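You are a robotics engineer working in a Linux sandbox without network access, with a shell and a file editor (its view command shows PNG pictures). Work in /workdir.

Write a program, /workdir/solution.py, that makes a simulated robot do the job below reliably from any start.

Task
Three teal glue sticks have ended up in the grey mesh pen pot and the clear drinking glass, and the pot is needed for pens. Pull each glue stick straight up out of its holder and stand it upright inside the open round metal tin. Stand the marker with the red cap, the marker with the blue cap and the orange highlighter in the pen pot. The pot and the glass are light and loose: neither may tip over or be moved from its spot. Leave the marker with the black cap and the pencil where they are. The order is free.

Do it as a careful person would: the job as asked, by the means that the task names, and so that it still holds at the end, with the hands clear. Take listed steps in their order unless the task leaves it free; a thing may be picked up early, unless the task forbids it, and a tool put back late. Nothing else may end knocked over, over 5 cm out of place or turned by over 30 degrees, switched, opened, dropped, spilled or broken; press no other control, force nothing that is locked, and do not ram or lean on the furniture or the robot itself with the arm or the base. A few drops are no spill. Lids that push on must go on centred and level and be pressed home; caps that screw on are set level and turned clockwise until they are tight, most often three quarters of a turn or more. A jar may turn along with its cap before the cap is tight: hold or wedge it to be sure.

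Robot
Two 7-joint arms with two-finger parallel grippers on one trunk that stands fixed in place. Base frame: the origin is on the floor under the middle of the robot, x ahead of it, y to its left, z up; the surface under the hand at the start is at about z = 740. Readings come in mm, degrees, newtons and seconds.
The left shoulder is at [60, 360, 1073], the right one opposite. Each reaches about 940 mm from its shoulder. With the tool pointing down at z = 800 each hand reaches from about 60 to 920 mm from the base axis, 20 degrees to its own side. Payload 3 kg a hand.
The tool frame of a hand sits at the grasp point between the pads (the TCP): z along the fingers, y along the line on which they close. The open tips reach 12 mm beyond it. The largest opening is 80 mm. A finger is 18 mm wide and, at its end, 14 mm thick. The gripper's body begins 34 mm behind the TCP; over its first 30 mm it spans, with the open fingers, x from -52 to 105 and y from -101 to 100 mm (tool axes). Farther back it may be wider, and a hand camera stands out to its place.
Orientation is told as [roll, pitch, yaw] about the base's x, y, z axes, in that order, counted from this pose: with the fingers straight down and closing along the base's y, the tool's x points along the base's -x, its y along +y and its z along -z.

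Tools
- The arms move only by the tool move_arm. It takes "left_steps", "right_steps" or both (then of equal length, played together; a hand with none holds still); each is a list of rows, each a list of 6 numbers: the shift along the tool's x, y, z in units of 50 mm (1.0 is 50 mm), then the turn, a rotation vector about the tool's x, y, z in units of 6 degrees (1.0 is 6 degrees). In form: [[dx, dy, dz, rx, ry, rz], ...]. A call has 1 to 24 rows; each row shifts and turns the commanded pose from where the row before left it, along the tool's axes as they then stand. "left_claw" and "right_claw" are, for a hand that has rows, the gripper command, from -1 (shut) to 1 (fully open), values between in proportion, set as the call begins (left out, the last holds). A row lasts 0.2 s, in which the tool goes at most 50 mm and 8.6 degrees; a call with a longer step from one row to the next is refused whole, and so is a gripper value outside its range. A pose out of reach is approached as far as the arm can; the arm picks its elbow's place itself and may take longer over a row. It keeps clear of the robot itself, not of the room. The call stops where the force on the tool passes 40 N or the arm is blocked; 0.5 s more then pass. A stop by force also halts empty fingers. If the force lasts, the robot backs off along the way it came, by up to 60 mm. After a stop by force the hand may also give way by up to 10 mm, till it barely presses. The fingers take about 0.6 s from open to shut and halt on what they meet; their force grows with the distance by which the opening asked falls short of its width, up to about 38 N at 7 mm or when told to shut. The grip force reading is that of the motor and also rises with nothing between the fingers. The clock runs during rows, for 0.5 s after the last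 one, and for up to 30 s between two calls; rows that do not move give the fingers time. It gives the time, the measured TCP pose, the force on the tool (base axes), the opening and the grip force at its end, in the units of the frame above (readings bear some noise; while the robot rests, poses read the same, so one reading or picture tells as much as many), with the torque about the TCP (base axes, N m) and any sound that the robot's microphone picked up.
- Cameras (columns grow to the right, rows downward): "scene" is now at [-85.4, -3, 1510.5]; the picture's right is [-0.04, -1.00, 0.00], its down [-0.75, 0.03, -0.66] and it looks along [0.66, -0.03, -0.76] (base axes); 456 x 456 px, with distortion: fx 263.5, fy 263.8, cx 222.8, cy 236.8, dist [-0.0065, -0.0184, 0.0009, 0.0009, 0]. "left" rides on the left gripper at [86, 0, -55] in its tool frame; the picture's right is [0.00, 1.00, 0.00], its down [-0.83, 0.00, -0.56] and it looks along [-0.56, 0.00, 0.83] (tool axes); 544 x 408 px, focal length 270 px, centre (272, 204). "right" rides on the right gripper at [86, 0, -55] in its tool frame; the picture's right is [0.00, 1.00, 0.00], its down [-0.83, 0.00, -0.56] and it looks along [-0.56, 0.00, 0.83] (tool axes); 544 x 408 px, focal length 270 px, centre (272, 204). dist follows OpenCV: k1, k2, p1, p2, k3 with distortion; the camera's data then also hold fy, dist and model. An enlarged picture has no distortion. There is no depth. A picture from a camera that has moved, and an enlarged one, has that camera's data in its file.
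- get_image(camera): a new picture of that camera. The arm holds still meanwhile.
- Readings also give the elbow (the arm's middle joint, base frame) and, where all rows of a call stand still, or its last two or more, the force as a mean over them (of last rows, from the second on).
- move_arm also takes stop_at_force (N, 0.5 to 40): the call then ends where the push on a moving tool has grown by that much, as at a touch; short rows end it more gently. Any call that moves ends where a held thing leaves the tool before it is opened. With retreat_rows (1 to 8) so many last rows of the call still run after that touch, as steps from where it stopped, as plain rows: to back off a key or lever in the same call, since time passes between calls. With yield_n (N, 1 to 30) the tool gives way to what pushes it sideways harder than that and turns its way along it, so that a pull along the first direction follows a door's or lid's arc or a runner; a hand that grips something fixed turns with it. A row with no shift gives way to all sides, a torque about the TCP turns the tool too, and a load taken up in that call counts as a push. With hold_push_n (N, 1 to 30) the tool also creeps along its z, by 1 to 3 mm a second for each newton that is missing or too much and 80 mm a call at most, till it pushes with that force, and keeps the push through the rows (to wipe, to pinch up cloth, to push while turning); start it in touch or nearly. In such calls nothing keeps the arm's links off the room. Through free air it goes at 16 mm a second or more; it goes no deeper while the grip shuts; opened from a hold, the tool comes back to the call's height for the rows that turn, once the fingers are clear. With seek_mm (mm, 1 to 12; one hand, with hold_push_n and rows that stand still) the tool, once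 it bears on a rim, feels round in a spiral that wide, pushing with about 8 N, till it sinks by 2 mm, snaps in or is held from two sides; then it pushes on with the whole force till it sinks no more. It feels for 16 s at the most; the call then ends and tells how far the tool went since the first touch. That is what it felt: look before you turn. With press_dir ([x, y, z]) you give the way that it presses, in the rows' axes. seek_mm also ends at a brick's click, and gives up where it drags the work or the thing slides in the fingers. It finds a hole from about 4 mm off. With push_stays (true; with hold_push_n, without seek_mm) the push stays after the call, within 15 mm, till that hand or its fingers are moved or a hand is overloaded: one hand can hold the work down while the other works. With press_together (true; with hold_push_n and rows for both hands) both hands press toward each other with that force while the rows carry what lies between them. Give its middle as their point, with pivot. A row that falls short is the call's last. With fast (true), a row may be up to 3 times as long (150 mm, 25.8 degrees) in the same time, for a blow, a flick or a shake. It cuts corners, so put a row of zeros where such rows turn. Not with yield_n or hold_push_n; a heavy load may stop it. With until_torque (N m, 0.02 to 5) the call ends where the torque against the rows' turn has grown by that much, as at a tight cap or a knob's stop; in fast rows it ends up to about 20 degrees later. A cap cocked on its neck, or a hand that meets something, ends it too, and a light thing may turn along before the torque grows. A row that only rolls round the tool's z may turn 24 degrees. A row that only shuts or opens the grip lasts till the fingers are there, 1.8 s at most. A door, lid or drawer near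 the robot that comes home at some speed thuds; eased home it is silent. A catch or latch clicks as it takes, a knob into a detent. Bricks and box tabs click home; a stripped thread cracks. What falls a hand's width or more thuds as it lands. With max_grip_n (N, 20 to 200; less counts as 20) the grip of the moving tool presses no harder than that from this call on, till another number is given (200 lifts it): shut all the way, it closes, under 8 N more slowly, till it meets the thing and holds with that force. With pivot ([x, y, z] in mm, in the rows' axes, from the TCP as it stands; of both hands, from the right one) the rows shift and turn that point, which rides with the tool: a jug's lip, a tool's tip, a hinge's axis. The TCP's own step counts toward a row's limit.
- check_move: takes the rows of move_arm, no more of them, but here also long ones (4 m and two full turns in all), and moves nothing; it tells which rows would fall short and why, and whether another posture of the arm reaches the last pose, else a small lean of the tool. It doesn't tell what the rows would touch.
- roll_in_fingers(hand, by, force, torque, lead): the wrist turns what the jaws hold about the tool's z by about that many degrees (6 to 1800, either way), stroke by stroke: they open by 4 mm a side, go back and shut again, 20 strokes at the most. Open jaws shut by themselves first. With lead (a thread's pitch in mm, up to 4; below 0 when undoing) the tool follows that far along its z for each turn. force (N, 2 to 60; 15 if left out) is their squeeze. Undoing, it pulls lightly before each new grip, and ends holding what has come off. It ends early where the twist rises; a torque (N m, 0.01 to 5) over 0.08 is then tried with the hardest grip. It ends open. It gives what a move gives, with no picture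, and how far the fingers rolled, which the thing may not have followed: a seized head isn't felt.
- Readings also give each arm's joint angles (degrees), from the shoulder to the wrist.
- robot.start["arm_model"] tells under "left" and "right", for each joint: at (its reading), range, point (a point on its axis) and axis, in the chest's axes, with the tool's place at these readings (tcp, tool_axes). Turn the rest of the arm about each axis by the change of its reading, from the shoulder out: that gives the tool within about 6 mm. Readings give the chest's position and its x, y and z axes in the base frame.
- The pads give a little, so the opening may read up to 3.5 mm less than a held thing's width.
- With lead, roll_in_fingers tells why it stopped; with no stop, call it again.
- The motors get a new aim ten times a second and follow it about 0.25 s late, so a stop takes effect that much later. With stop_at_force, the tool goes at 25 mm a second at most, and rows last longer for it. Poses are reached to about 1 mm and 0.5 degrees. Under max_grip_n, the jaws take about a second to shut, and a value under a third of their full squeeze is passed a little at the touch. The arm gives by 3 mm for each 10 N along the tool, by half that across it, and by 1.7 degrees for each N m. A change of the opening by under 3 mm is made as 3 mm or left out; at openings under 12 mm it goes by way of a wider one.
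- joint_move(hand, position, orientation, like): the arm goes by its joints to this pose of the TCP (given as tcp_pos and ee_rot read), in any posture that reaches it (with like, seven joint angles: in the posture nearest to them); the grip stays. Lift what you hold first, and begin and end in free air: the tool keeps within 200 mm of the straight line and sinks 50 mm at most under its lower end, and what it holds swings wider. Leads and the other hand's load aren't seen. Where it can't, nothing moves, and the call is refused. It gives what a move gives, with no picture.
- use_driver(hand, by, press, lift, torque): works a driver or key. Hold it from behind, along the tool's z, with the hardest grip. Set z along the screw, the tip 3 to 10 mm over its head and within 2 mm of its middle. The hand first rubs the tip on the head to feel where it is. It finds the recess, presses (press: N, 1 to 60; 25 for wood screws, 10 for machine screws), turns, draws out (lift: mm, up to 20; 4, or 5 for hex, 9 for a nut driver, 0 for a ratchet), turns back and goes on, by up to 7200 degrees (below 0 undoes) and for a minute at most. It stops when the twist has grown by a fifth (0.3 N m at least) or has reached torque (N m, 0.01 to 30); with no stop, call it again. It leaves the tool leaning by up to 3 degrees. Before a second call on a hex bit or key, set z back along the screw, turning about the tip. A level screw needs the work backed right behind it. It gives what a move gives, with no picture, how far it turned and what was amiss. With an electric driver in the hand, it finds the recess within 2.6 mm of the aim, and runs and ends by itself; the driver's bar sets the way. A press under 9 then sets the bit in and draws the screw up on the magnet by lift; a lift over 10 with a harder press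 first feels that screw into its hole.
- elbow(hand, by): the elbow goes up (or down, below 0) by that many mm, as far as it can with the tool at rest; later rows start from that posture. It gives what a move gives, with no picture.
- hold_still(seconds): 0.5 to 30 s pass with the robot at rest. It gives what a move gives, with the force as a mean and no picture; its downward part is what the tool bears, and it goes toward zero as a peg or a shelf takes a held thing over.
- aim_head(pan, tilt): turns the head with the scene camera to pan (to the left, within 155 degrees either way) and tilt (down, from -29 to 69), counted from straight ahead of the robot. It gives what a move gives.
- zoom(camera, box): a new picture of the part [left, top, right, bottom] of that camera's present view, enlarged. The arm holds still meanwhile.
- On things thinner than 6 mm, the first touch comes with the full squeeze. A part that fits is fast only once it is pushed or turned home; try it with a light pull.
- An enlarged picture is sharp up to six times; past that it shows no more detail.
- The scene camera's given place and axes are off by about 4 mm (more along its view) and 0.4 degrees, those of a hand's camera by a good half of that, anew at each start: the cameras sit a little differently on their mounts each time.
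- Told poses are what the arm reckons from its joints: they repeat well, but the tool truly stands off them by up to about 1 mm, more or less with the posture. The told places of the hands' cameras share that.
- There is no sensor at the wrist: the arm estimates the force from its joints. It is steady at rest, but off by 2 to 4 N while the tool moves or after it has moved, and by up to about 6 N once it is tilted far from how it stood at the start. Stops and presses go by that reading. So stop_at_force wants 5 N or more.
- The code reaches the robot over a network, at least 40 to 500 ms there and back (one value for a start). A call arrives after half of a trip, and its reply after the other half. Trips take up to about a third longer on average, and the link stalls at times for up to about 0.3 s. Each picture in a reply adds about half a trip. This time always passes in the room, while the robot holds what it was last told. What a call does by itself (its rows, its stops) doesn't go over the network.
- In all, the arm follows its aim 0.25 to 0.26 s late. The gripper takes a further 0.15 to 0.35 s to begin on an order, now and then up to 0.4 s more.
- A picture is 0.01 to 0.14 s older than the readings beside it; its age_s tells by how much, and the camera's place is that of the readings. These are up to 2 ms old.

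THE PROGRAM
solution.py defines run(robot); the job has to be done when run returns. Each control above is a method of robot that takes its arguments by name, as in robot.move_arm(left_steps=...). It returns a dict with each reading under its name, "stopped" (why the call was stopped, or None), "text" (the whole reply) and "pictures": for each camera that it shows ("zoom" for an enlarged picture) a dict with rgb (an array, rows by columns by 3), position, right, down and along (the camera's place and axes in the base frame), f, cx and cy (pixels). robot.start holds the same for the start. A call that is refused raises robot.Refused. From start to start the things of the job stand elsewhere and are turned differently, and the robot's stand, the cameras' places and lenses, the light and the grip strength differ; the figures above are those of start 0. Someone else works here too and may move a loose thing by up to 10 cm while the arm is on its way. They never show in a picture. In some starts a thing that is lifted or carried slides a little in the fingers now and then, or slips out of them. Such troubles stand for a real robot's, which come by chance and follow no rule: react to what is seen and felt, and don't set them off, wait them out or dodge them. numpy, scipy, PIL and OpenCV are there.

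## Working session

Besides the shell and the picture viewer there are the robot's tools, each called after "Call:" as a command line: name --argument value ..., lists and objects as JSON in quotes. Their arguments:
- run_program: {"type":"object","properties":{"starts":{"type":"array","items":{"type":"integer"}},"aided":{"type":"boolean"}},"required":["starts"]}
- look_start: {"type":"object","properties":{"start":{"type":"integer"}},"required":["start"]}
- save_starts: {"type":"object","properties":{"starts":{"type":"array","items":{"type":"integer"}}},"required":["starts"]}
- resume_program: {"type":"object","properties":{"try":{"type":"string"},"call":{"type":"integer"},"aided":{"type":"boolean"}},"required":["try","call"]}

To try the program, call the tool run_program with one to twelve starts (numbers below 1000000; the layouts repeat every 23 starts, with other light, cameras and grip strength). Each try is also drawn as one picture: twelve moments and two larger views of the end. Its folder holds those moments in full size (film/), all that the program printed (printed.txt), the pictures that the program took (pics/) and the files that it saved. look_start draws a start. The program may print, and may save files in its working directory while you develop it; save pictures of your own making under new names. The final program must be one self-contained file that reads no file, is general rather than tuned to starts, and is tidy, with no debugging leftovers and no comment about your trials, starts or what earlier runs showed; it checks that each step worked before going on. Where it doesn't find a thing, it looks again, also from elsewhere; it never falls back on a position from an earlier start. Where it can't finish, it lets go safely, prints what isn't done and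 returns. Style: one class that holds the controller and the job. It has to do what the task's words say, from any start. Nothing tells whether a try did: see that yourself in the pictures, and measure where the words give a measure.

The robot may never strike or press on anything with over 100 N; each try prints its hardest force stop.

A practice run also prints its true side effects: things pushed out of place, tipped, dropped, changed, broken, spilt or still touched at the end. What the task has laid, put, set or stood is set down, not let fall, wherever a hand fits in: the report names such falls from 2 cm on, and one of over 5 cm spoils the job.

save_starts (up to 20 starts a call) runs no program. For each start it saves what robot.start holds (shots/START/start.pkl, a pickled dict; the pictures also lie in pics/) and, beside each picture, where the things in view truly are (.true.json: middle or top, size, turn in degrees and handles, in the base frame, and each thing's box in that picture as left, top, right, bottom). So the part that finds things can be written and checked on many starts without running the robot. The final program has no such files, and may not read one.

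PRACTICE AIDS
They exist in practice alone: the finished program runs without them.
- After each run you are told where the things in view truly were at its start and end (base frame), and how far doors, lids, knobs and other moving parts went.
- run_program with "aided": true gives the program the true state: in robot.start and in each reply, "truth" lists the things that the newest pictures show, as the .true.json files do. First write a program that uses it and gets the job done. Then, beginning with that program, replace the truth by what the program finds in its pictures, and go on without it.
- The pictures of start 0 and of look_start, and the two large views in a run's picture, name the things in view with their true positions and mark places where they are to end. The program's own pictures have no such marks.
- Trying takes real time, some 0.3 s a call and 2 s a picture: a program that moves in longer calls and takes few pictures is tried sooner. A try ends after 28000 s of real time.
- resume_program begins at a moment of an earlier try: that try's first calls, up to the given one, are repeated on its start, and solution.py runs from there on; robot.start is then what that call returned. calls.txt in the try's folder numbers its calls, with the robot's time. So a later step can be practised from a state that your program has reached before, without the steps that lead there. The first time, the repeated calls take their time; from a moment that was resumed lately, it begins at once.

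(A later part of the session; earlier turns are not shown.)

```bash
cd /workdir; ls; ls dev runs; cat dev/build.sh; sed -n 1,420p dev/main.py
```

```text
dev
pics
runs
shots
solution.py
start0
tools_dump.py
dev:
base.py
build.sh
calls.py
colours.py
fingers.py
harness.py
load.py
main.py
measure.py
measure2.py
mont.py
test_see.py

runs:
003_start0
004_start0
005_start0
006_start0
007_start0
008_start0
009_start1
009_start10
009_start15
009_start18
009_start19
009_start2
009_start21
009_start4
009_start7
009_start9
010_start0
011_start1
011_start10
011_start15
011_start18
011_start2
011_start21
011_start4
011_start7
012_start18
013_start18
014_start0
#!/bin/sh
cd /workdir
if [ "$1" = final ]; then cp dev/main.py solution.py; else cat dev/main.py dev/harness.py > solution.py; fi
python3 -m pyflakes solution.py 2>/dev/null; python3 -c "import ast;ast.parse(open('solution.py').read())"; wc -l solution.py
"""Stand the glue sticks in the tin and the three pens in the pen pot.

Lengths are in mm and angles in degrees. Glue sticks and pens are "rods": banded
cylinders whose outlines are fitted to the pictures of the hand cameras. The pot,
the glass and the tin are "holders". A hand's pose is (position, yaw, pitch); its
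fingers always close along a level line.
"""
from itertools import product
from types import SimpleNamespace as Record

import cv2
import numpy as np
from scipy.spatial.transform import Rotation

UP = np.array([0.0, 0.0, 1.0])
DESK = 740.0
DESK_RGB = np.array([184.0, 160.0, 102.0])      # the desk top in neutral light
WORK_AREA = np.array([[380, -620], [1080, 680]])  # the part of the desk that is mapped
CELL = 2                                        # mm per cell of that map
CLUTTER_TOP = DESK + 200                        # dark, bulky things are taken to be this tall

SIDE = {"left": 1, "right": -1}
SHOULDER = np.array([60.0, 360.0, 1073.0])      # the left one; the right one is mirrored
WRIST_TURN = (-205, 116)                        # left hand's yaw against its arm's bearing
WRIST = 207.0                                   # from the TCP back to the wrist
REACH = 780.0                                   # from the shoulder to the wrist
CAMERA_PLACE = np.array([86.0, 0.0, -55.0])     # tool frame
CAMERA_AXES = np.array([[0, -0.827, -0.5625], [1, 0, 0], [0, -0.5625, 0.827]])
PICTURE = np.array([544, 408])
PAD = np.array([0.0, 0.0, 3.0])                 # middle of the finger pads, tool frame
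TOUCH = 6.0                                     # N
HOVER = 55.0                                    # height over a grasp for the last look
SETBACKS = 12                                   # so often the job is taken up again
# The hands' places for the wide views: x, outer y, inner y, z. One set is used after another.
VANTAGES = [(500, 330, 110, 1080), (580, 400, 130, 1090), (440, 300, 90, 1050)]

# Rods are stood on a ring round the middle. A holder counts as seen from a score of "sure" on.
HOLDERS = {
    "tin": Record(bore=76.0, radius=80.0, height=70.0, floor=4.0, ring=33.0, sure=0.35),
    "pot": Record(bore=36.0, radius=40.0, height=98.0, floor=4.0, ring=21.5, sure=0.3),
    "glass": Record(bore=35.5, radius=39.5, height=92.0, floor=12.0, ring=0.0, sure=0.15),
}
# A band is (from, to, radius, coloured or white), counted from the tail to the cap's end.
MARKER = dict(length=135.0, radius=8.7, tip=6.5, grip=19.0, count=1, home="pot",
              bands=[(0, 8, 8.4, True), (8, 87.5, 8.4, False), (90, 135, 8.7, True)])
RODS = {
    "glue stick": Record(colour="teal", length=97.0, radius=12.3, tip=11.0, grip=13.0, count=3,
                         home="tin", bands=[(0, 59, 12.0, False), (59, 97, 12.3, True)]),
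    "red marker": Record(colour="red", **MARKER),
    "blue marker": Record(colour="blue", **MARKER),
    "highlighter": Record(colour="orange", length=122.0, radius=8.3, tip=6.2, grip=10.0, count=1,
                          home="pot", bands=[(0, 8.5, 8.0, False), (8.5, 78.3, 8.0, True),
                                             (81, 122, 8.3, True)]),
}


def unit(vectors):
    return vectors / np.maximum(np.linalg.norm(vectors, axis=-1, keepdims=True), 1e-9)


def ramp(values, low, high):
    return np.clip((values - low) / (high - low), 0, 1)


def heading(degrees):
    """Level unit vectors at these bearings."""
    angle = np.radians(degrees)
    return np.stack([np.cos(angle), np.sin(angle), 0 * angle], -1)


def bearing(vector):
    return np.degrees(np.arctan2(vector[1], vector[0]))


def tool_axes(yaw, pitch, roll=0.0):
    """The tool's axes as columns, in the base frame."""
    return Rotation.from_euler("xyz", [roll, pitch, yaw], degrees=True).as_matrix() * [-1, 1, -1]


def corner_distance(a, b):
    """Signed distance from a shape, given the distances beyond two of its square faces."""
    return np.hypot(np.maximum(a, 0), np.maximum(b, 0)) + np.minimum(np.maximum(a, b), 0)


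def cylinder_points(start, end, radius):
    """Points on the two end circles of a cylinder."""
    axis = unit(end - start)
    u = unit(np.cross(axis, np.eye(3)[np.argmin(abs(axis))]))
    ring = radius * heading(np.arange(0, 360, 20.0)) @ np.array([u, np.cross(axis, u), axis])
    return np.concatenate([start + ring, end + ring])


def finger_points(opening):
    """Points on the two fingers' surfaces in the tool frame, as [finger, point, xyz]."""
    sections = [(12, 6.5, 0, 14.1), (9, 8.75, 0, 14.1), (5, 8.75, 0, 14.1), (0, 8.75, 0, 14.1),
                (-6, 8.75, 0, 14.1), (-10, 9.3, 9, 16.8), (-14, 9.6, 11, 19.4),
                (-19, 10, 12, 22.5), (-24, 10.5, 11, 25), (-30, 10.5, 11, 25)]
    finger = np.array([(x, opening / 2 + y, z) for z, half, inner, outer in sections
                       for x in (-half, 0, half) for y in np.linspace(inner, outer, 4)])
    return np.array([finger, finger * [1, -1, 1]])


def hand_spheres():
    """Rows of (x, y, z, radius) that enclose the hand behind the fingers, with a margin."""
    body = [(x, y, z, 18) for x in (-11, 11) for y in range(-90, 91, 15) for z in (-47, -67, -87)]
    box = [(-38, y, z, 20) for y in (-5, 5) for z in (-58, -70)]
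    camera = [(90, 0, -65, 27), (60, 0, -82, 15), (35, 0, -95, 15)]
    flange = [(0, 0, z, 55) for z in (-130, -170, -210, -250)]
    lugs = [(0, y, -125, 33) for y in (-75, 75)]
    return np.array(body + box + camera + flange + lugs, float)


class DeskJob:
    """The controller, the things as last seen, and the job."""

    def __init__(self, robot):
        self.robot = robot
        self.state = robot.start
        self.random = np.random.default_rng(0)
        self.aim = {}        # hand -> commanded pose
        self.cameras = {}    # hand -> colour gains and error of its place
        self.holders = {}    # name -> holder, once found
        self.rods = []       # the rods that rest somewhere
        self.held = None     # the rod in a hand, in that tool's frame
        self.desk = None     # map of the desk: distances from its edge and from clutter
        self.outlines = {}
        self.failures = []   # the names of rods, once for each failed try at taking one
        self.start_poses = {hand: self.measured(hand) for hand in SIDE}
        for hand in SIDE:
            self.adopt_pose(hand)

    # ------------------------------------------------------------------ motion

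    def measured(self, hand):
        roll, pitch, yaw = self.state[hand + "_ee_rot"]
        return np.array(self.state[hand + "_tcp_pos"], float), tool_axes(yaw, pitch, roll)

    def opening(self, hand):
        return self.state[hand + "_grip_width"]

    def holds(self, hand):
        return self.held is not None and self.held.hand == hand

    def adopt_pose(self, hand):
        """Take the measured pose as the commanded one, keeping count of whole turns."""
        position, axes = self.measured(hand)
        _, pitch, yaw = self.state[hand + "_ee_rot"]
        if hand in self.aim:
            yaw += 360 * round((self.aim[hand].yaw - yaw) / 360)
        self.aim[hand] = Record(position=position, axes=axes, yaw=yaw, pitch=pitch)

    def plan_rows(self, hand, goals, step, turn):
        """Rows from the commanded pose through the goals, each with the pose it leads to."""
        last, plan = self.aim[hand], []
        for position, yaw, pitch in goals:
            start = np.array([*last.position, last.yaw, last.pitch])
            change = np.array([*position, yaw, pitch]) - start
            count = max(np.linalg.norm(change[:3]) / step, np.linalg.norm(change[3:]) / turn, 1)
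            for part in np.linspace(0, 1, int(np.ceil(count)) + 1)[1:]:
                pose = start + part * change
                aim = Record(position=pose[:3], axes=tool_axes(*pose[3:]), yaw=pose[3], pitch=pose[4])
                shift = (aim.position - last.position) @ last.axes
                twist = Rotation.from_matrix(last.axes.T @ aim.axes).as_rotvec(degrees=True)
                plan.append(([*(shift / 50).tolist(), *(twist / 6).tolist()], aim))
                last = aim
        return plan

    def command(self, hand, rows, **options):
        """Run rows; notices when the held rod is gone."""
        self.state = self.robot.move_arm(**{hand + "_steps": rows}, **options)
        held = self.held
        if self.holds(hand) and self.opening(hand) < held.kind.radius:
            self.held = None
            self.adopt_pose(hand)
            raise RuntimeError(f"the {held.name} left the fingers")

    def move(self, hand, goals, speed=None, guard=None):
        """Go through the goals. With a guard (N), returns False where a touch ends the move."""
        step, turn = (24, 6) if self.holds(hand) else (44, 7.5)
        plan = self.plan_rows(hand, goals, speed * 0.2 if speed else step, turn)
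        plan.append(([0.0] * 6, plan[-1][1]))
        options = {"stop_at_force": guard} if guard else {}
        for first in range(0, len(plan), 24):
            rows, aims = zip(*plan[first:first + 24])
            self.command(hand, list(rows), **options)
            position, axes = self.measured(hand)
            stopped = self.state["stopped"]
            if stopped or np.linalg.norm(position - aims[-1].position) > 5 \
                    or np.linalg.norm(axes - aims[-1].axes) > 0.06:
                self.aim[hand] = min((self.aim[hand], *aims), key=lambda aim: np.linalg.norm(
                    aim.position - position) + 100 * np.linalg.norm(aim.axes - axes))
                self.adopt_pose(hand)
                if stopped and guard:
                    return False
                raise RuntimeError(f"the {hand} hand fell short: {stopped or 'out of reach'}")
            self.aim[hand] = aims[-1]
        return True

    def shift(self, hand, position, **options):
        """Go straight to a position without turning."""
        aim = self.aim[hand]
        return self.move(hand, [(position, aim.yaw, aim.pitch)], **options)

    def settle(self, hand):
        """Work off what is left between the commanded and the measured position."""
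        aim = self.aim[hand]
        for _ in range(3):
            error = aim.position - self.measured(hand)[0]
            if np.linalg.norm(error[:2]) < 0.55 and abs(error[2]) < 0.9:
                break
            self.command(hand, [[*(0.8 * error @ aim.axes / 50).tolist(), 0, 0, 0], [0] * 6])

    def set_opening(self, hand, width):
        """Small changes go by way of a wider opening, as the gripper would skip them."""
        change = abs(width - self.opening(hand))
        for aim in [] if change < 0.7 else [width] if change > 4 else [width + 9, width]:
            self.command(hand, [[0] * 6], **{hand + "_claw": min(aim / 40 - 1, 1.0)})

    def cruise_height(self, hand, goal):
        """TCP height at which the hand and what it holds pass over all things to a goal."""
        tops = [DESK + (140 if any(map(self.missing, RODS)) else 110)]
        tops += [end[2] for rod in self.rods for end in self.ends(rod)]
        way = np.linspace(self.aim[hand].position, goal, 8)
        if self.desk and self.map_value("clutter", way).min() < 130:
            tops.append(CLUTTER_TOP)
        if self.holds(hand):
            return max(tops) + 20 + max(np.linalg.norm(end) for end in self.ends(self.held))
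        return max(tops) + 85

    def route(self, hand, position, yaw, pitch):
        """Goals that lead to a pose from above; wide turns are made with the fingers down."""
        aim = self.aim[hand]
        if np.linalg.norm((position - aim.position)[:2]) < 12 \
                and np.hypot(yaw - aim.yaw, pitch - aim.pitch) < 8:
            return [(position, yaw, pitch)]
        start, end = aim.position.copy(), np.array(position, float)
        height = self.cruise_height(hand, end)
        start[2], end[2] = max(start[2], height), max(end[2], height)
        goals = [(start, aim.yaw, aim.pitch)] if start[2] > aim.position[2] + 1 else []
        if abs(yaw - aim.yaw) > 50:
            goals += [(start + part * (end - start), aim.yaw + part * (yaw - aim.yaw), 0.0)
                      for part in (0.2, 0.8)]
        goals.append((end, yaw, pitch))
        return goals + ([(position, yaw, pitch)] if end[2] > position[2] + 1 else [])

    def travel(self, hand, position, yaw=0.0, pitch=0.0):
        self.move(hand, self.route(hand, np.array(position, float), yaw, pitch))

    def rise(self, hand):
        """Go straight up to the cruise height."""
        position = self.aim[hand].position
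        lift = self.cruise_height(hand, position) - position[2]
        if lift > 1:
            self.shift(hand, position + lift * UP, speed=80)

    def lower(self, hand, position, beyond=0.0):
        """Feel down to a position, or by so much beyond it. Returns the height left at a touch."""
        self.settle(hand)
        if self.shift(hand, position + 5 * UP, speed=100, guard=TOUCH):
            self.settle(hand)
            self.shift(hand, position - beyond * UP, speed=6, guard=TOUCH)
        return self.measured(hand)[0][2] - position[2]

    def park(self, hand):
        position, aim = np.array([480, 390 * SIDE[hand], 1080.0]), self.aim[hand]
        if np.linalg.norm(aim.position - position) > 10 or abs(aim.yaw) > 5:
            self.travel(hand, position)

    def make_room_for(self, hand):
        self.park("left" if hand == "right" else "right")

    def reaches(self, hand, goals):
        rows = [row for row, _ in self.plan_rows(hand, goals, 200, 45)]
        try:
            return "fall short" not in self.robot.check_move(**{hand + "_steps": rows})["text"]
        except self.robot.Refused:
            return False

    # ---------------------------------------------------------------- pictures

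    @staticmethod
    def project(view, points):
        """Pixel columns and rows of points in the base frame."""
        local = (points - view.position) @ view.axes
        scale = view.f / np.maximum(local[..., 2], 1.0)
        return view.cx - 0.5 + scale * local[..., 0], view.cy - 0.5 + scale * local[..., 1]

    def sample(self, view, image, points):
        """The image's values at a two-dimensional array of points; zero outside the picture."""
        u, v = self.project(view, points)
        return cv2.remap(image, u.astype(np.float32), v.astype(np.float32), cv2.INTER_LINEAR)

    @staticmethod
    def camera_of(picture, error=(0, 0, 0)):
        axes = np.column_stack([picture["right"], picture["down"], picture["along"]])
        return Record(position=picture["position"] + axes @ CAMERA_AXES.T @ error, axes=axes,
                      f=picture["f"], cx=picture["cx"], cy=picture["cy"])

    def climb(self, score, start, spread, rounds=12, size=120):
        """Search for the best score around a start by drawing ever closer samples."""
        best, middle = np.array(start, float), np.array(start, float)
        scale = np.diag(np.array(spread, float))
        for _ in range(rounds):
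            trials = middle + self.random.standard_normal((size, len(scale))) @ scale
            trials[0] = best
            scores = score(trials)
            elite = trials[np.argsort(-scores)[:size // 8]]
            best, middle = elite[0], elite.mean(0)
            scale = np.vstack([1.1 * (elite - middle) / np.sqrt(len(elite)),
                               0.35 * np.diag(np.linalg.norm(scale, axis=0))])
        return best, scores.max()

    def place_error(self, picture, pose):
        """How far a hand camera sits off its told place, from where it sees the open fingers.

        The black pads meet the grey fingers along two edges that show before any background.
        """
        grey = cv2.GaussianBlur(picture["rgb"].astype(np.float32).mean(2), (0, 0), 0.7)
        along = np.linspace(0, 1, 12)[:, None]
        edges = np.concatenate([[8.75, 49.6, -4] + along * [0, 0, 11],
                                [-6.5, 48.3, -5.5] + along * [13.5, 0, 0]])
        edges = np.concatenate([edges, edges * [1, -1, 1]])
        outward = np.sign(edges[:, 1:2]) * [0, 1, 0]
        view, (position, axes) = self.camera_of(picture), pose

        def contrast(errors, width):
            dark, light = (self.sample(view, grey, position + (points - errors[:, None]) @ axes.T)
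                           for points in (edges - width * outward, edges + width * outward))
            return np.maximum(light - dark, -20).mean(1)

        grid = np.array(list(product(np.arange(-9.0, 9.5), repeat=3)))
        start = grid[np.argmax(contrast(grid, 1.0))]
        return self.climb(lambda errors: contrast(errors, 0.4), start, [0.7] * 3)[0]

    def calibrate(self, hand, shots):
        """Learn a camera's place from the fingers, and its colour cast from the desk top."""
        pixels = np.concatenate([picture["rgb"][:270].reshape(-1, 3) for picture, _ in shots]) + 4.0
        yellow = np.log(pixels[:, 1] / pixels[:, 2])
        bright = pixels[:, 1] > 0.7 * np.percentile(pixels[:, 1], 80)
        desk = pixels[bright & (abs(yellow - np.median(yellow[bright])) < 0.12)]
        self.cameras[hand] = Record(gain=(DESK_RGB / np.median(desk, 0)).astype(np.float32),
                                    error=np.median([self.place_error(*shot) for shot in shots], 0))

    def make_view(self, hand, picture, pose, opening):
        """Turn a picture into maps of how strongly each pixel shows each colour."""
        camera = self.cameras[hand]
        view = self.camera_of(picture, camera.error)
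        blur = 0.6 if view.f < 400 else 1.1
        rgb = (cv2.GaussianBlur(picture["rgb"].astype(np.float32), (0, 0), blur) + 4) * camera.gain
        red, blue = np.log(rgb[..., 0] / rgb[..., 1]), np.log(rgb[..., 2] / rgb[..., 1])
        view.light = np.log(rgb[..., 1] / np.float32(DESK_RGB[1]))
        view.grey = ramp(np.hypot(red, blue), 0.42, 0.08)
        view.maps = {
            "teal": ramp(-red, 0.04, 0.26) * ramp(blue + 0.1 * red, 0.2, 0.08) * ramp(blue, -0.5, -0.3),
            "blue": ramp(blue, 0.08, 0.34) * ramp(blue + 0.6 * red, -0.1, 0.05),
            "red": ramp(red, 0.25, 0.65) * ramp(blue + 0.25 * red, -0.25, -0.05),
            "orange": ramp(red, 0.24, 0.45) * ramp(-blue, 0.15, 0.3),
            "white": view.grey * ramp(view.light, -1.5, -0.7),
            "desk": ramp(np.hypot(red - 0.14, blue + 0.45), 0.22, 0.12) * ramp(view.light, -1.3, -1),
        }
        view.seen = np.ones_like(red)
        position, axes = pose
        for finger in finger_points(opening):
            self.hide(view, position + finger @ axes.T)
        return view

    def hide(self, view, points):
        """Leave out the part of a view that a convex body covers."""
        hull = cv2.convexHull(np.column_stack(self.project(view, points)).astype(np.int32))
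        cv2.fillConvexPoly(view.seen, hull, 0.0)

    def without(self, views, rods):
        """Copies of the views that leave out these rods' colour and the pot's near rim."""
        views = [Record(**{**vars(view), "seen": view.seen.copy()}) for view in views]
        pot = self.holders["pot"]
        rim = np.append(pot.centre, DESK + pot.height - 2.5)
        for view in views:
            arc = rim + 38 * heading(bearing(view.position - rim) + np.arange(-70, 71, 14))
            for start, end in zip(arc, arc[1:]):
                self.hide(view, cylinder_points(start, end, 3.2))
            for rod in rods:
                for start, stop, radius, coloured in rod.kind.bands:
                    if coloured:
                        self.hide(view, cylinder_points(rod.tail + start * rod.axis,
                                                        rod.tail + stop * rod.axis, radius + 0.5))
        return views

    def shoot(self, hand, points=None):
        """A picture from a hand's camera, enlarged round the points if any are given."""
        if points is None:
            return self.robot.get_image(camera=hand)["pictures"][hand]
        position, axes = self.measured(hand)
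        wide = self.robot.start["pictures"][hand]
        camera = Record(position=position + axes @ CAMERA_PLACE, axes=axes @ CAMERA_AXES,
                        f=wide["f"], cx=wide["cx"], cy=wide["cy"])
        pixels = np.column_stack(self.project(camera, points))
        low = np.clip(pixels.min(0) - 12, 0, PICTURE - 90)
        high = np.clip(pixels.max(0) + 12, low + 90, PICTURE)
        box = [int(value) for value in (*low, *high)]
        return self.robot.zoom(camera=hand, box=box)["pictures"]["zoom"]

    def snap(self, hand, points=None):
        """A view of the room from a hand's camera, leaving out what the hand holds."""
        view = self.make_view(hand, self.shoot(hand, points), self.measured(hand), self.opening(hand))
        if self.holds(hand):
            self.hide(view, cylinder_points(*self.ends(self.carried()), self.held.kind.radius + 3))
        return view

    # ----------------------------------------------------------------- holders

    def holder_score(self, name, views, centres, width):
        """How well the views show this holder's edges at each of the centres."""
        shape = HOLDERS[name]
        top, radius, inset = DESK + shape.height, shape.radius, min(width, 1.5)
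        # Angle from the far side, then radius and height of a point on it and of one beside it.
        if name == "pot":
            pairs = [(a, radius - inset, top, radius + width, top) for a in range(-105, 106, 7)]
            pairs += [(a, 39 - width, DESK, 39 + width, DESK) for a in range(120, 241, 12)]
        elif name == "tin":
            pairs = [(a, 79.5 - width, top, 79.5 + width, top) for a in range(0, 360, 9)]
```

```bash
cd /workdir; sed -n 420,780p dev/main.py
```

```text
            pairs = [(a, 79.5 - width, top, 79.5 + width, top) for a in range(0, 360, 9)]
        else:
            pairs = [(a, 38.3, top - 0.7, 38.3 + side * (1.2 + width), top - 0.7)
                     for a in range(0, 360, 12) for side in (-1, 1)]
        angle, *rings = np.array(pairs, float).T
        total = weight = 0
        for view in views:
            away = centres[:, :2] - view.position[:2]
            spokes = heading(np.degrees(np.arctan2(away[:, 1:], away[:, :1])) + angle)
            image = np.dstack([view.grey, view.light, view.seen])
            on, off = (self.sample(view, image, centres[:, None] + spokes * r[:, None] + z[:, None] * UP)
                       for r, z in (rings[:2], rings[2:]))
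            darker = (off[..., 1] - on[..., 1]) / 0.6
            if name == "glass":
                contrast = np.clip(darker, -1, 1)
            else:
                contrast = np.maximum(on[..., 0] - off[..., 0],
                                      np.clip(darker, -1, 1) * on[..., 0] * off[..., 0])
            seen = on[..., 2] * off[..., 2]
            total, weight = total + (contrast * seen).sum(1), weight + seen.sum(1)
        return total / np.maximum(weight, len(pairs) * min(len(views), 1.5))

    def fit_holder(self, name, views, low, high):
        """The best place for a holder within a rectangle, and its score."""
        grid = np.array([(x, y, 0.0) for x in np.arange(low[0], high[0], 4.0)
                         for y in np.arange(low[1], high[1], 4.0)])
        grid = grid[self.map_value("edge", grid) > HOLDERS[name].radius - 20]
        for other in self.holders.values():
            if other.name != name:
                gap = np.linalg.norm(grid[:, :2] - other.centre, axis=1) - other.radius
                grid = grid[gap > HOLDERS[name].radius - 12]
        if not len(grid):
            return None, 0.0
        scores = np.concatenate([self.holder_score(name, views, part, 3.5)
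                                 for part in np.array_split(grid, len(grid) // 4000 + 1)])
        widths = (1.5, 3.0) if views[0].f < 300 else (0.6, 1.5)

        def score(centres):
            return np.mean([self.holder_score(name, views, centres, w) for w in widths], 0)

        fits = [self.climb(score, start, [2.5, 2.5, 0], 8, 48)
                for start in grid[np.argsort(-scores)[:3]]]
        centre, quality = max(fits, key=lambda fit: fit[1])
        return centre[:2], quality

    def set_holder(self, name, centre):
        """Note a holder's place; what stands in it moves along."""
        if name in self.holders:
            for rod in self.contents(name):
                rod.tail[:2] += centre - self.holders[name].centre
        self.holders[name] = Record(name=name, centre=centre, **vars(HOLDERS[name]))

    def refit_holder(self, name, views):
        """Measure a holder again near its noted place. Returns how far it lay off."""
        old = self.holders[name].centre
        centre, quality = self.fit_holder(name, views, old - 14, old + 16)
        if quality < HOLDERS[name].sure + 0.1:
            raise RuntimeError(f"the {name} is not where it was")
        self.set_holder(name, centre)
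        return np.linalg.norm(centre - old)

    def holder_points(self, name):
        holder = self.holders[name]
        foot = np.append(holder.centre, DESK)
        top = max([DESK + 110] + [end[2] for rod in self.contents(name) for end in self.ends(rod)])
        return cylinder_points(foot, np.append(holder.centre, top), holder.radius + 4)

    # -------------------------------------------------------------------- rods

    @staticmethod
    def ends(rod):
        return rod.tail, rod.tail + rod.kind.length * rod.axis

    def foot(self, rod):
        return min(self.ends(rod), key=lambda end: end[2])

    def carried(self):
        """The held rod in the base frame."""
        held = self.held
        position, axes = self.measured(held.hand)
        return Record(name=held.name, kind=held.kind, tail=position + axes @ held.tail,
                      axis=axes @ held.axis)

    def holder_of(self, rod):
        """Name of the holder in which a rod rests, or None."""
        for name, holder in self.holders.items():
            if np.linalg.norm(self.foot(rod)[:2] - holder.centre) < holder.radius:
                return name
        return None

    def contents(self, name):
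        return [rod for rod in self.rods if self.holder_of(rod) == name]

    def missing(self, name):
        held = [self.held] if self.held else []
        return RODS[name].count - sum(rod.name == name for rod in self.rods + held)

    def outline(self, name, width):
        """Pairs of points just inside and outside the edges of a rod's bands.

        Rows: length and radius of the inner point, the same of the outer one, angle round
        the axis from the side facing the camera, the end that the pair lies on (or 0),
        and its weights for the rod's colour and for white.
        """
        if (name, width) not in self.outlines:
            kind, rows = RODS[name], []
            for start, stop, radius, coloured in kind.bands:
                weights, inset = (1, 0) if coloured else (0, 0.6), min(width, (stop - start) / 2)
                count = int(np.ceil((stop - start) / (7 if coloured else 11)))
                for s, angle in product(np.linspace(start, stop - 3, 2 * count + 1)[1::2], (-90, 90)):
                    rows.append((s, radius - width, s, radius + width, angle, 0, *weights))
                for s, way in ((start, -1), (stop, 1)):
                    if s in (0, kind.length):
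                        r = kind.tip if way > 0 else radius
                        rows += [(s - way * inset, r - width, s + way * width, r + width, angle, way,
                                  *weights) for angle in (-60, -30, 0, 30, 60)]
                    elif coloured:
                        rows += [(s - way * inset, radius, s + way * inset, radius, angle, 0, *weights)
                                 for angle in (-45, 0, 45)]
            self.outlines[name, width] = np.array(rows, np.float32)
        return self.outlines[name, width]

    def rod_score(self, name, views, tails, axes, widths):
        """How well the views show a rod in each of these poses: 1 is a perfect outline."""
        kind = RODS[name]
        rows = np.concatenate([self.outline(name, width) for width in widths])
        angle, end = np.radians(rows[:, 4]), rows[:, 5]
        weights = np.tile(rows[:, 6:], (len(tails), 1, 1))
        pot, line = self.holders["pot"], tails[:, None] + rows[:, :1] * axes[:, None]
        weights[..., 1] *= (np.linalg.norm(line[..., :2] - pot.centre, axis=2) > pot.radius) \
            | (line[..., 2] > DESK + pot.height)       # white does not show against the mesh
        total = weight = 0
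        for view in views:
            to_camera = view.position - tails
            along = (to_camera * axes).sum(1, keepdims=True)
            facing = unit(to_camera - along * axes)
            beyond = end * (along - (end > 0) * kind.length) > 0   # then the far arc is the edge
            spokes = (np.where(beyond, -1, 1) * np.cos(angle))[..., None] * facing[:, None] \
                + np.sin(angle)[:, None] * np.cross(axes, facing)[:, None]
            image = np.dstack([view.maps[kind.colour], view.maps["white"], view.seen])
            inner, outer = (self.sample(view, image, tails[:, None] + s[:, None] * axes[:, None]
                                        + r[:, None] * spokes)
                            for s, r in (rows[:, :2].T, rows[:, 2:4].T))
            seen = inner[..., 2] * outer[..., 2]
            total = total + (((inner - outer)[..., :2] * weights).sum(2) * seen).sum(1)
            weight = weight + (weights.sum(2) * seen).sum(1)
        return total / np.maximum(weight, weights.sum((1, 2)) * min(len(views), 1.5))

    def rest(self, name, poses):
        """Tails and axes of rods that rest on the desk or on a holder's floor.

        A pose is the x and y of the middle of the cap, and a vector along the axis.
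        """
        kind, axes = RODS[name], unit(poses[:, 2:])
        tails = np.column_stack([poses[:, :2], np.zeros(len(poses))]) - np.mean(kind.bands[-1][:2]) * axes
        feet = tails + kind.length * axes * (axes[:, 2:] < 0)
        floor = np.full(len(poses), DESK)
        for holder in self.holders.values():
            floor[np.linalg.norm(feet[:, :2] - holder.centre, axis=1) < holder.radius] += holder.floor
        tails[:, 2] = floor + kind.radius * np.linalg.norm(axes[:, :2], axis=1) \
            - kind.length * np.minimum(axes[:, 2], 0)
        return tails, axes

    def rest_score(self, name, views, poses, widths, others):
        """rod_score of resting poses, less penalties for passing through things or leaning on air."""
        kind = RODS[name]
        tails, axes = self.rest(name, poses)
        line = tails[:, None] + np.linspace(0.08, 0.92, 8)[:, None] * kind.length * axes[:, None]
        gaps = self.clearance(line, others) - kind.radius
        prop = np.where(axes[:, 2] > 0, gaps[:, 4:].min(1), gaps[:, :4].min(1))
        leaning = ramp(np.linalg.norm(axes[:, :2], axis=1), 0.04, 0.12) * ramp(abs(axes[:, 2]), 0.08, 0.2)
        return self.rod_score(name, views, tails, axes, widths) \
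            - 0.04 * np.maximum(-4 - gaps.min(1), 0) - 0.15 * leaning * ramp(prop, 3, 8)

    def fit_rod(self, name, views, pose, spread, others):
        """Refine a resting pose. The rod is taken as upright or level unless it clearly leans."""
        widths = (1.5, 4.0) if views[0].f < 300 else (0.6, 1.5, 4.0)

        def score(poses):
            return self.rest_score(name, views, poses, widths, others)

        pose, quality = self.climb(score, pose, spread)
        axis = unit(pose[2:])
        if abs(axis[2]) > 0.7:
            plain = self.climb(score, [*pose[:2], 0, 0, np.sign(axis[2])], [3, 3, 0, 0, 0], 8, 48)
        else:
            plain = self.climb(score, [*pose[:2], *axis[:2], 0], [2, 2, 0.02, 0.02, 0], 8, 64)
        if plain[1] > quality - 0.05:
            pose, quality = plain
        tails, axes = self.rest(name, pose[None])
        return Record(name=name, kind=RODS[name], tail=tails[0], axis=axes[0], quality=quality)

    def guess_poses(self, name, views):
        """Poses, lying, upright and leaning, that put a coloured band on a patch of that colour."""
        kind, count, guesses = RODS[name], 150, []
        middles = np.array([(start + stop) / 2 for start, stop, _, coloured in kind.bands if coloured])
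        for view in views:
            mask = (view.maps[kind.colour] * view.seen > 0.45).astype(np.uint8)
            _, labels, stats, centres = cv2.connectedComponentsWithStats(mask)
            pixel_area = (np.linalg.norm(view.position[2] - DESK) / view.f) ** 2
            for label in np.argsort(-stats[1:, 4])[:12] + 1:
                if stats[label, 4] * pixel_area < 20:
                    break
                pixels = self.random.choice(np.argwhere(labels == label)[:, ::-1], count).astype(float)
                pixels[::2] = centres[label]
                rays = np.column_stack([(pixels + 0.5 - [view.cx, view.cy]) / view.f,
                                        np.ones(count)]) @ view.axes.T
                lean = np.radians(self.random.choice([90, 90, 90, 90, 0, 0, 0, 12, 22, 32], count))
                axes = heading(self.random.uniform(0, 360, count)) * np.sin(lean)[:, None]
                axes[:, 2] = np.round(np.cos(lean), 6) * self.random.choice([-1, 1], count)
                s = self.random.choice(middles, count)
                z = DESK + 3 + kind.radius * np.sin(lean) + s * axes[:, 2] \
                    - kind.length * np.minimum(axes[:, 2], 0)
                points = view.position + rays * ((z - view.position[2]) / rays[:, 2])[:, None]
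                caps = points + (middles[-1] - s)[:, None] * axes
                guesses.append(np.column_stack([caps[:, :2], axes])[rays[:, 2] < -0.1])
        return np.concatenate(guesses) if guesses else np.zeros((0, 5))

    def find_rod(self, name, views, place):
        """The best new rod of this kind in a holder, or on the bare desk if place is None."""
        views = self.without(views, self.rods)
        poses = self.guess_poses(name, views)
        tails, axes = self.rest(name, poses)
        feet = (tails + RODS[name].length * axes * (axes[:, 2:] < 0))[:, :2]
        inside = {holder.name: np.linalg.norm(feet - holder.centre, axis=1) < holder.radius
                  for holder in self.holders.values()}
        inside[None] = ~np.any(list(inside.values()), 0) & (self.map_value("edge", feet) > -15) \
            & (feet[:, 0] < SHOULDER[0] + REACH + 80)
        poses = poses[inside[place]]
        if not len(poses):
            return None

        def score(trials):
            return self.rest_score(name, views, trials, (4.0,), self.rods)

        order = np.argsort(-np.concatenate([score(part) for part in
                                            np.array_split(poses, len(poses) // 2000 + 1)]))
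        poses, fits = poses[order], []
        while len(poses) and len(fits) < 8:
            fits.append(self.climb(score, poses[0], [5, 5, 0.1, 0.1, 0.04], 6, 80))
            poses = poses[np.linalg.norm((poses - poses[0]) * [1, 1, 40, 40, 40], axis=1) > 16]
        fits.sort(key=lambda fit: -fit[1])
        rods = [self.fit_rod(name, views, pose, [2, 2, 0.04, 0.04, 0.04], self.rods)
                for pose, _ in fits[:3]]
        return max((rod for rod in rods if self.holder_of(rod) == place),
                   key=lambda rod: rod.quality, default=None)

    def find_rods(self, views, place, sure):
        """Note the missing rods that show in a holder, or on the bare desk if place is None."""
        for name in RODS:
            while self.missing(name):
                rod = self.find_rod(name, views, place)
                if rod is None or rod.quality < sure:
                    break
                self.rods.append(rod)

    def refit_rod(self, rod, views):
        """Measure a resting rod again near its noted place."""
        others = [other for other in self.rods if other is not rod]
        cap = rod.tail + np.mean(rod.kind.bands[-1][:2]) * rod.axis
        fit = self.fit_rod(rod.name, self.without(views, others), [*cap[:2], *rod.axis],
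                           [3, 3, 0.04, 0.04, 0.02], others)
        if fit.quality < (0.28 if self.holder_of(rod) else 0.45):
            raise RuntimeError(f"the {rod.name} is not where it was")
        rod.tail, rod.axis = fit.tail, fit.axis

    def refit_held(self):
        """Look at the held rod. Returns whether it sits otherwise in the fingers than noted."""
        held = self.held
        position, axes = pose = self.measured(held.hand)
        picture = self.shoot(held.hand, cylinder_points(*self.ends(self.carried()), 35))
        view = self.make_view(held.hand, picture, pose, self.opening(held.hand))

        def shifted(slips):
            """Tails and axes after a turn about the pads and a slide along and across the rod."""
            turns = Rotation.from_euler("y", slips[:, :1], degrees=True)
            along = turns.apply(held.axis)
            return PAD + turns.apply(held.tail - PAD) + slips[:, 1:2] * along \
                + slips[:, 2:] * np.cross(along, [0, 1, 0]), along

        def score(slips):
            tails, along = shifted(slips)
            fit = self.rod_score(held.name, [view], position + tails @ axes.T, along @ axes.T,
                                 (0.5, 1.5, 4.0))
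            return fit - np.abs(slips) @ [0.001, 0.001, 0.01]

        grid = np.array(list(product(np.arange(-60.0, 61, 4), np.arange(-24.0, 25, 4), [0.0])))
        slip, quality = self.climb(score, grid[np.argmax(score(grid))], [2, 2, 1])
        if quality < max(0.3, score(np.zeros((1, 3)))[0] + 0.08):
            return False
        held.tail, held.axis = (values[0] for values in shifted(slip[None]))
        return True

    # --------------------------------------------------------- map of the desk

    def map_desk(self, views):
        """Map the distance from the desk's edge, and from dark, bulky things on the desk."""
        xs, ys = (np.arange(low, high, CELL) for low, high in WORK_AREA.T)
        points = np.dstack([*np.meshgrid(xs, ys, indexing="ij"), np.full((len(xs), len(ys)), DESK)])
        layers = [self.sample(view, np.dstack([view.maps["desk"], view.light, view.seen]), points)
                  for view in views]
        bare = sum((layer[..., 0] * layer[..., 2] > 0.6) for layer in layers) > 0
        bare = cv2.morphologyEx(bare.astype(np.uint8), cv2.MORPH_OPEN, np.ones((7, 7)))
        _, labels, stats, _ = cv2.connectedComponentsWithStats(bare)
        top = np.zeros_like(bare)
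        hull = cv2.convexHull(cv2.findNonZero((labels == 1 + np.argmax(stats[1:, 4])).astype(np.uint8)))
        cv2.fillConvexPoly(top, hull, 1)
        lit = sum((layer[..., 2] > 0.99) & (layer[..., 1] > -1.1) for layer in layers) > 0
        clutter = cv2.morphologyEx((top & ~lit).astype(np.uint8), cv2.MORPH_OPEN, np.ones((13, 13)))

        def distance(mask):
            return CELL * cv2.distanceTransform(np.pad(mask, 1), cv2.DIST_L2, 5)[1:-1, 1:-1]

        self.desk = {"edge": distance(top) - distance(1 - top),
                     "clutter": CELL * cv2.distanceTransform(1 - clutter, cv2.DIST_L2, 5)}

    def map_value(self, layer, points):
        cells = ((points[..., :2] - WORK_AREA[0]) / CELL).astype(int)
        cells = np.clip(cells, 0, np.array(self.desk[layer].shape) - 1)
        return self.desk[layer][cells[..., 0], cells[..., 1]]

    def clearance(self, points, rods):
        """Distance of points from the holders' walls, the given rods and the clutter."""
        z = points[..., 2]
        gap = corner_distance(self.map_value("clutter", points) - 8, z - CLUTTER_TOP)
        for holder in self.holders.values():
            radial = np.linalg.norm(points[..., :2] - holder.centre, axis=-1)
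            wall = np.maximum(holder.bore - radial, radial - holder.radius)
            gap = np.minimum(gap, corner_distance(wall, z - DESK - holder.height))
        for rod in rods:
            offset = points - np.mean(self.ends(rod), 0)
            along = offset @ rod.axis
            radial = np.linalg.norm(offset - along[..., None] * rod.axis, axis=-1)
            gap = np.minimum(gap, corner_distance(radial - rod.kind.radius,
                                                  abs(along) - rod.kind.length / 2))
        return gap

    # ----------------------------------------------------------- looking round

    def survey(self, vantage):
        """Wide views of the desk from both hands. The first ones also calibrate the cameras."""
        x, outer, inner, z = vantage
        stops = [("left", outer), ("right", -inner), ("right", -outer), ("left", inner)]
        views, shots = [], []
        for hand, y in stops:
            self.travel(hand, [x, y, z])
            if self.cameras:
                views.append(self.snap(hand))
            else:
                shots.append((hand, self.shoot(hand), self.measured(hand), self.opening(hand)))
        for hand in SIDE if shots else ():
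            start = (self.robot.start["pictures"][hand], self.start_poses[hand])
            self.calibrate(hand, [start] + [shot[1:3] for shot in shots if shot[0] == hand])
        return views + [self.make_view(*shot) for shot in shots]

    def look(self, hand, name, side):
        """An enlarged view into a holder, from its left (side 1) or its right (-1)."""
        holder, shoulder = self.holders[name], SHOULDER * [1, SIDE[hand], 1]
        position = np.array([*holder.centre, 0.0])
        position[2] = self.cruise_height(hand, position)
        height = position[2] - CAMERA_PLACE[2] - DESK - holder.height
```

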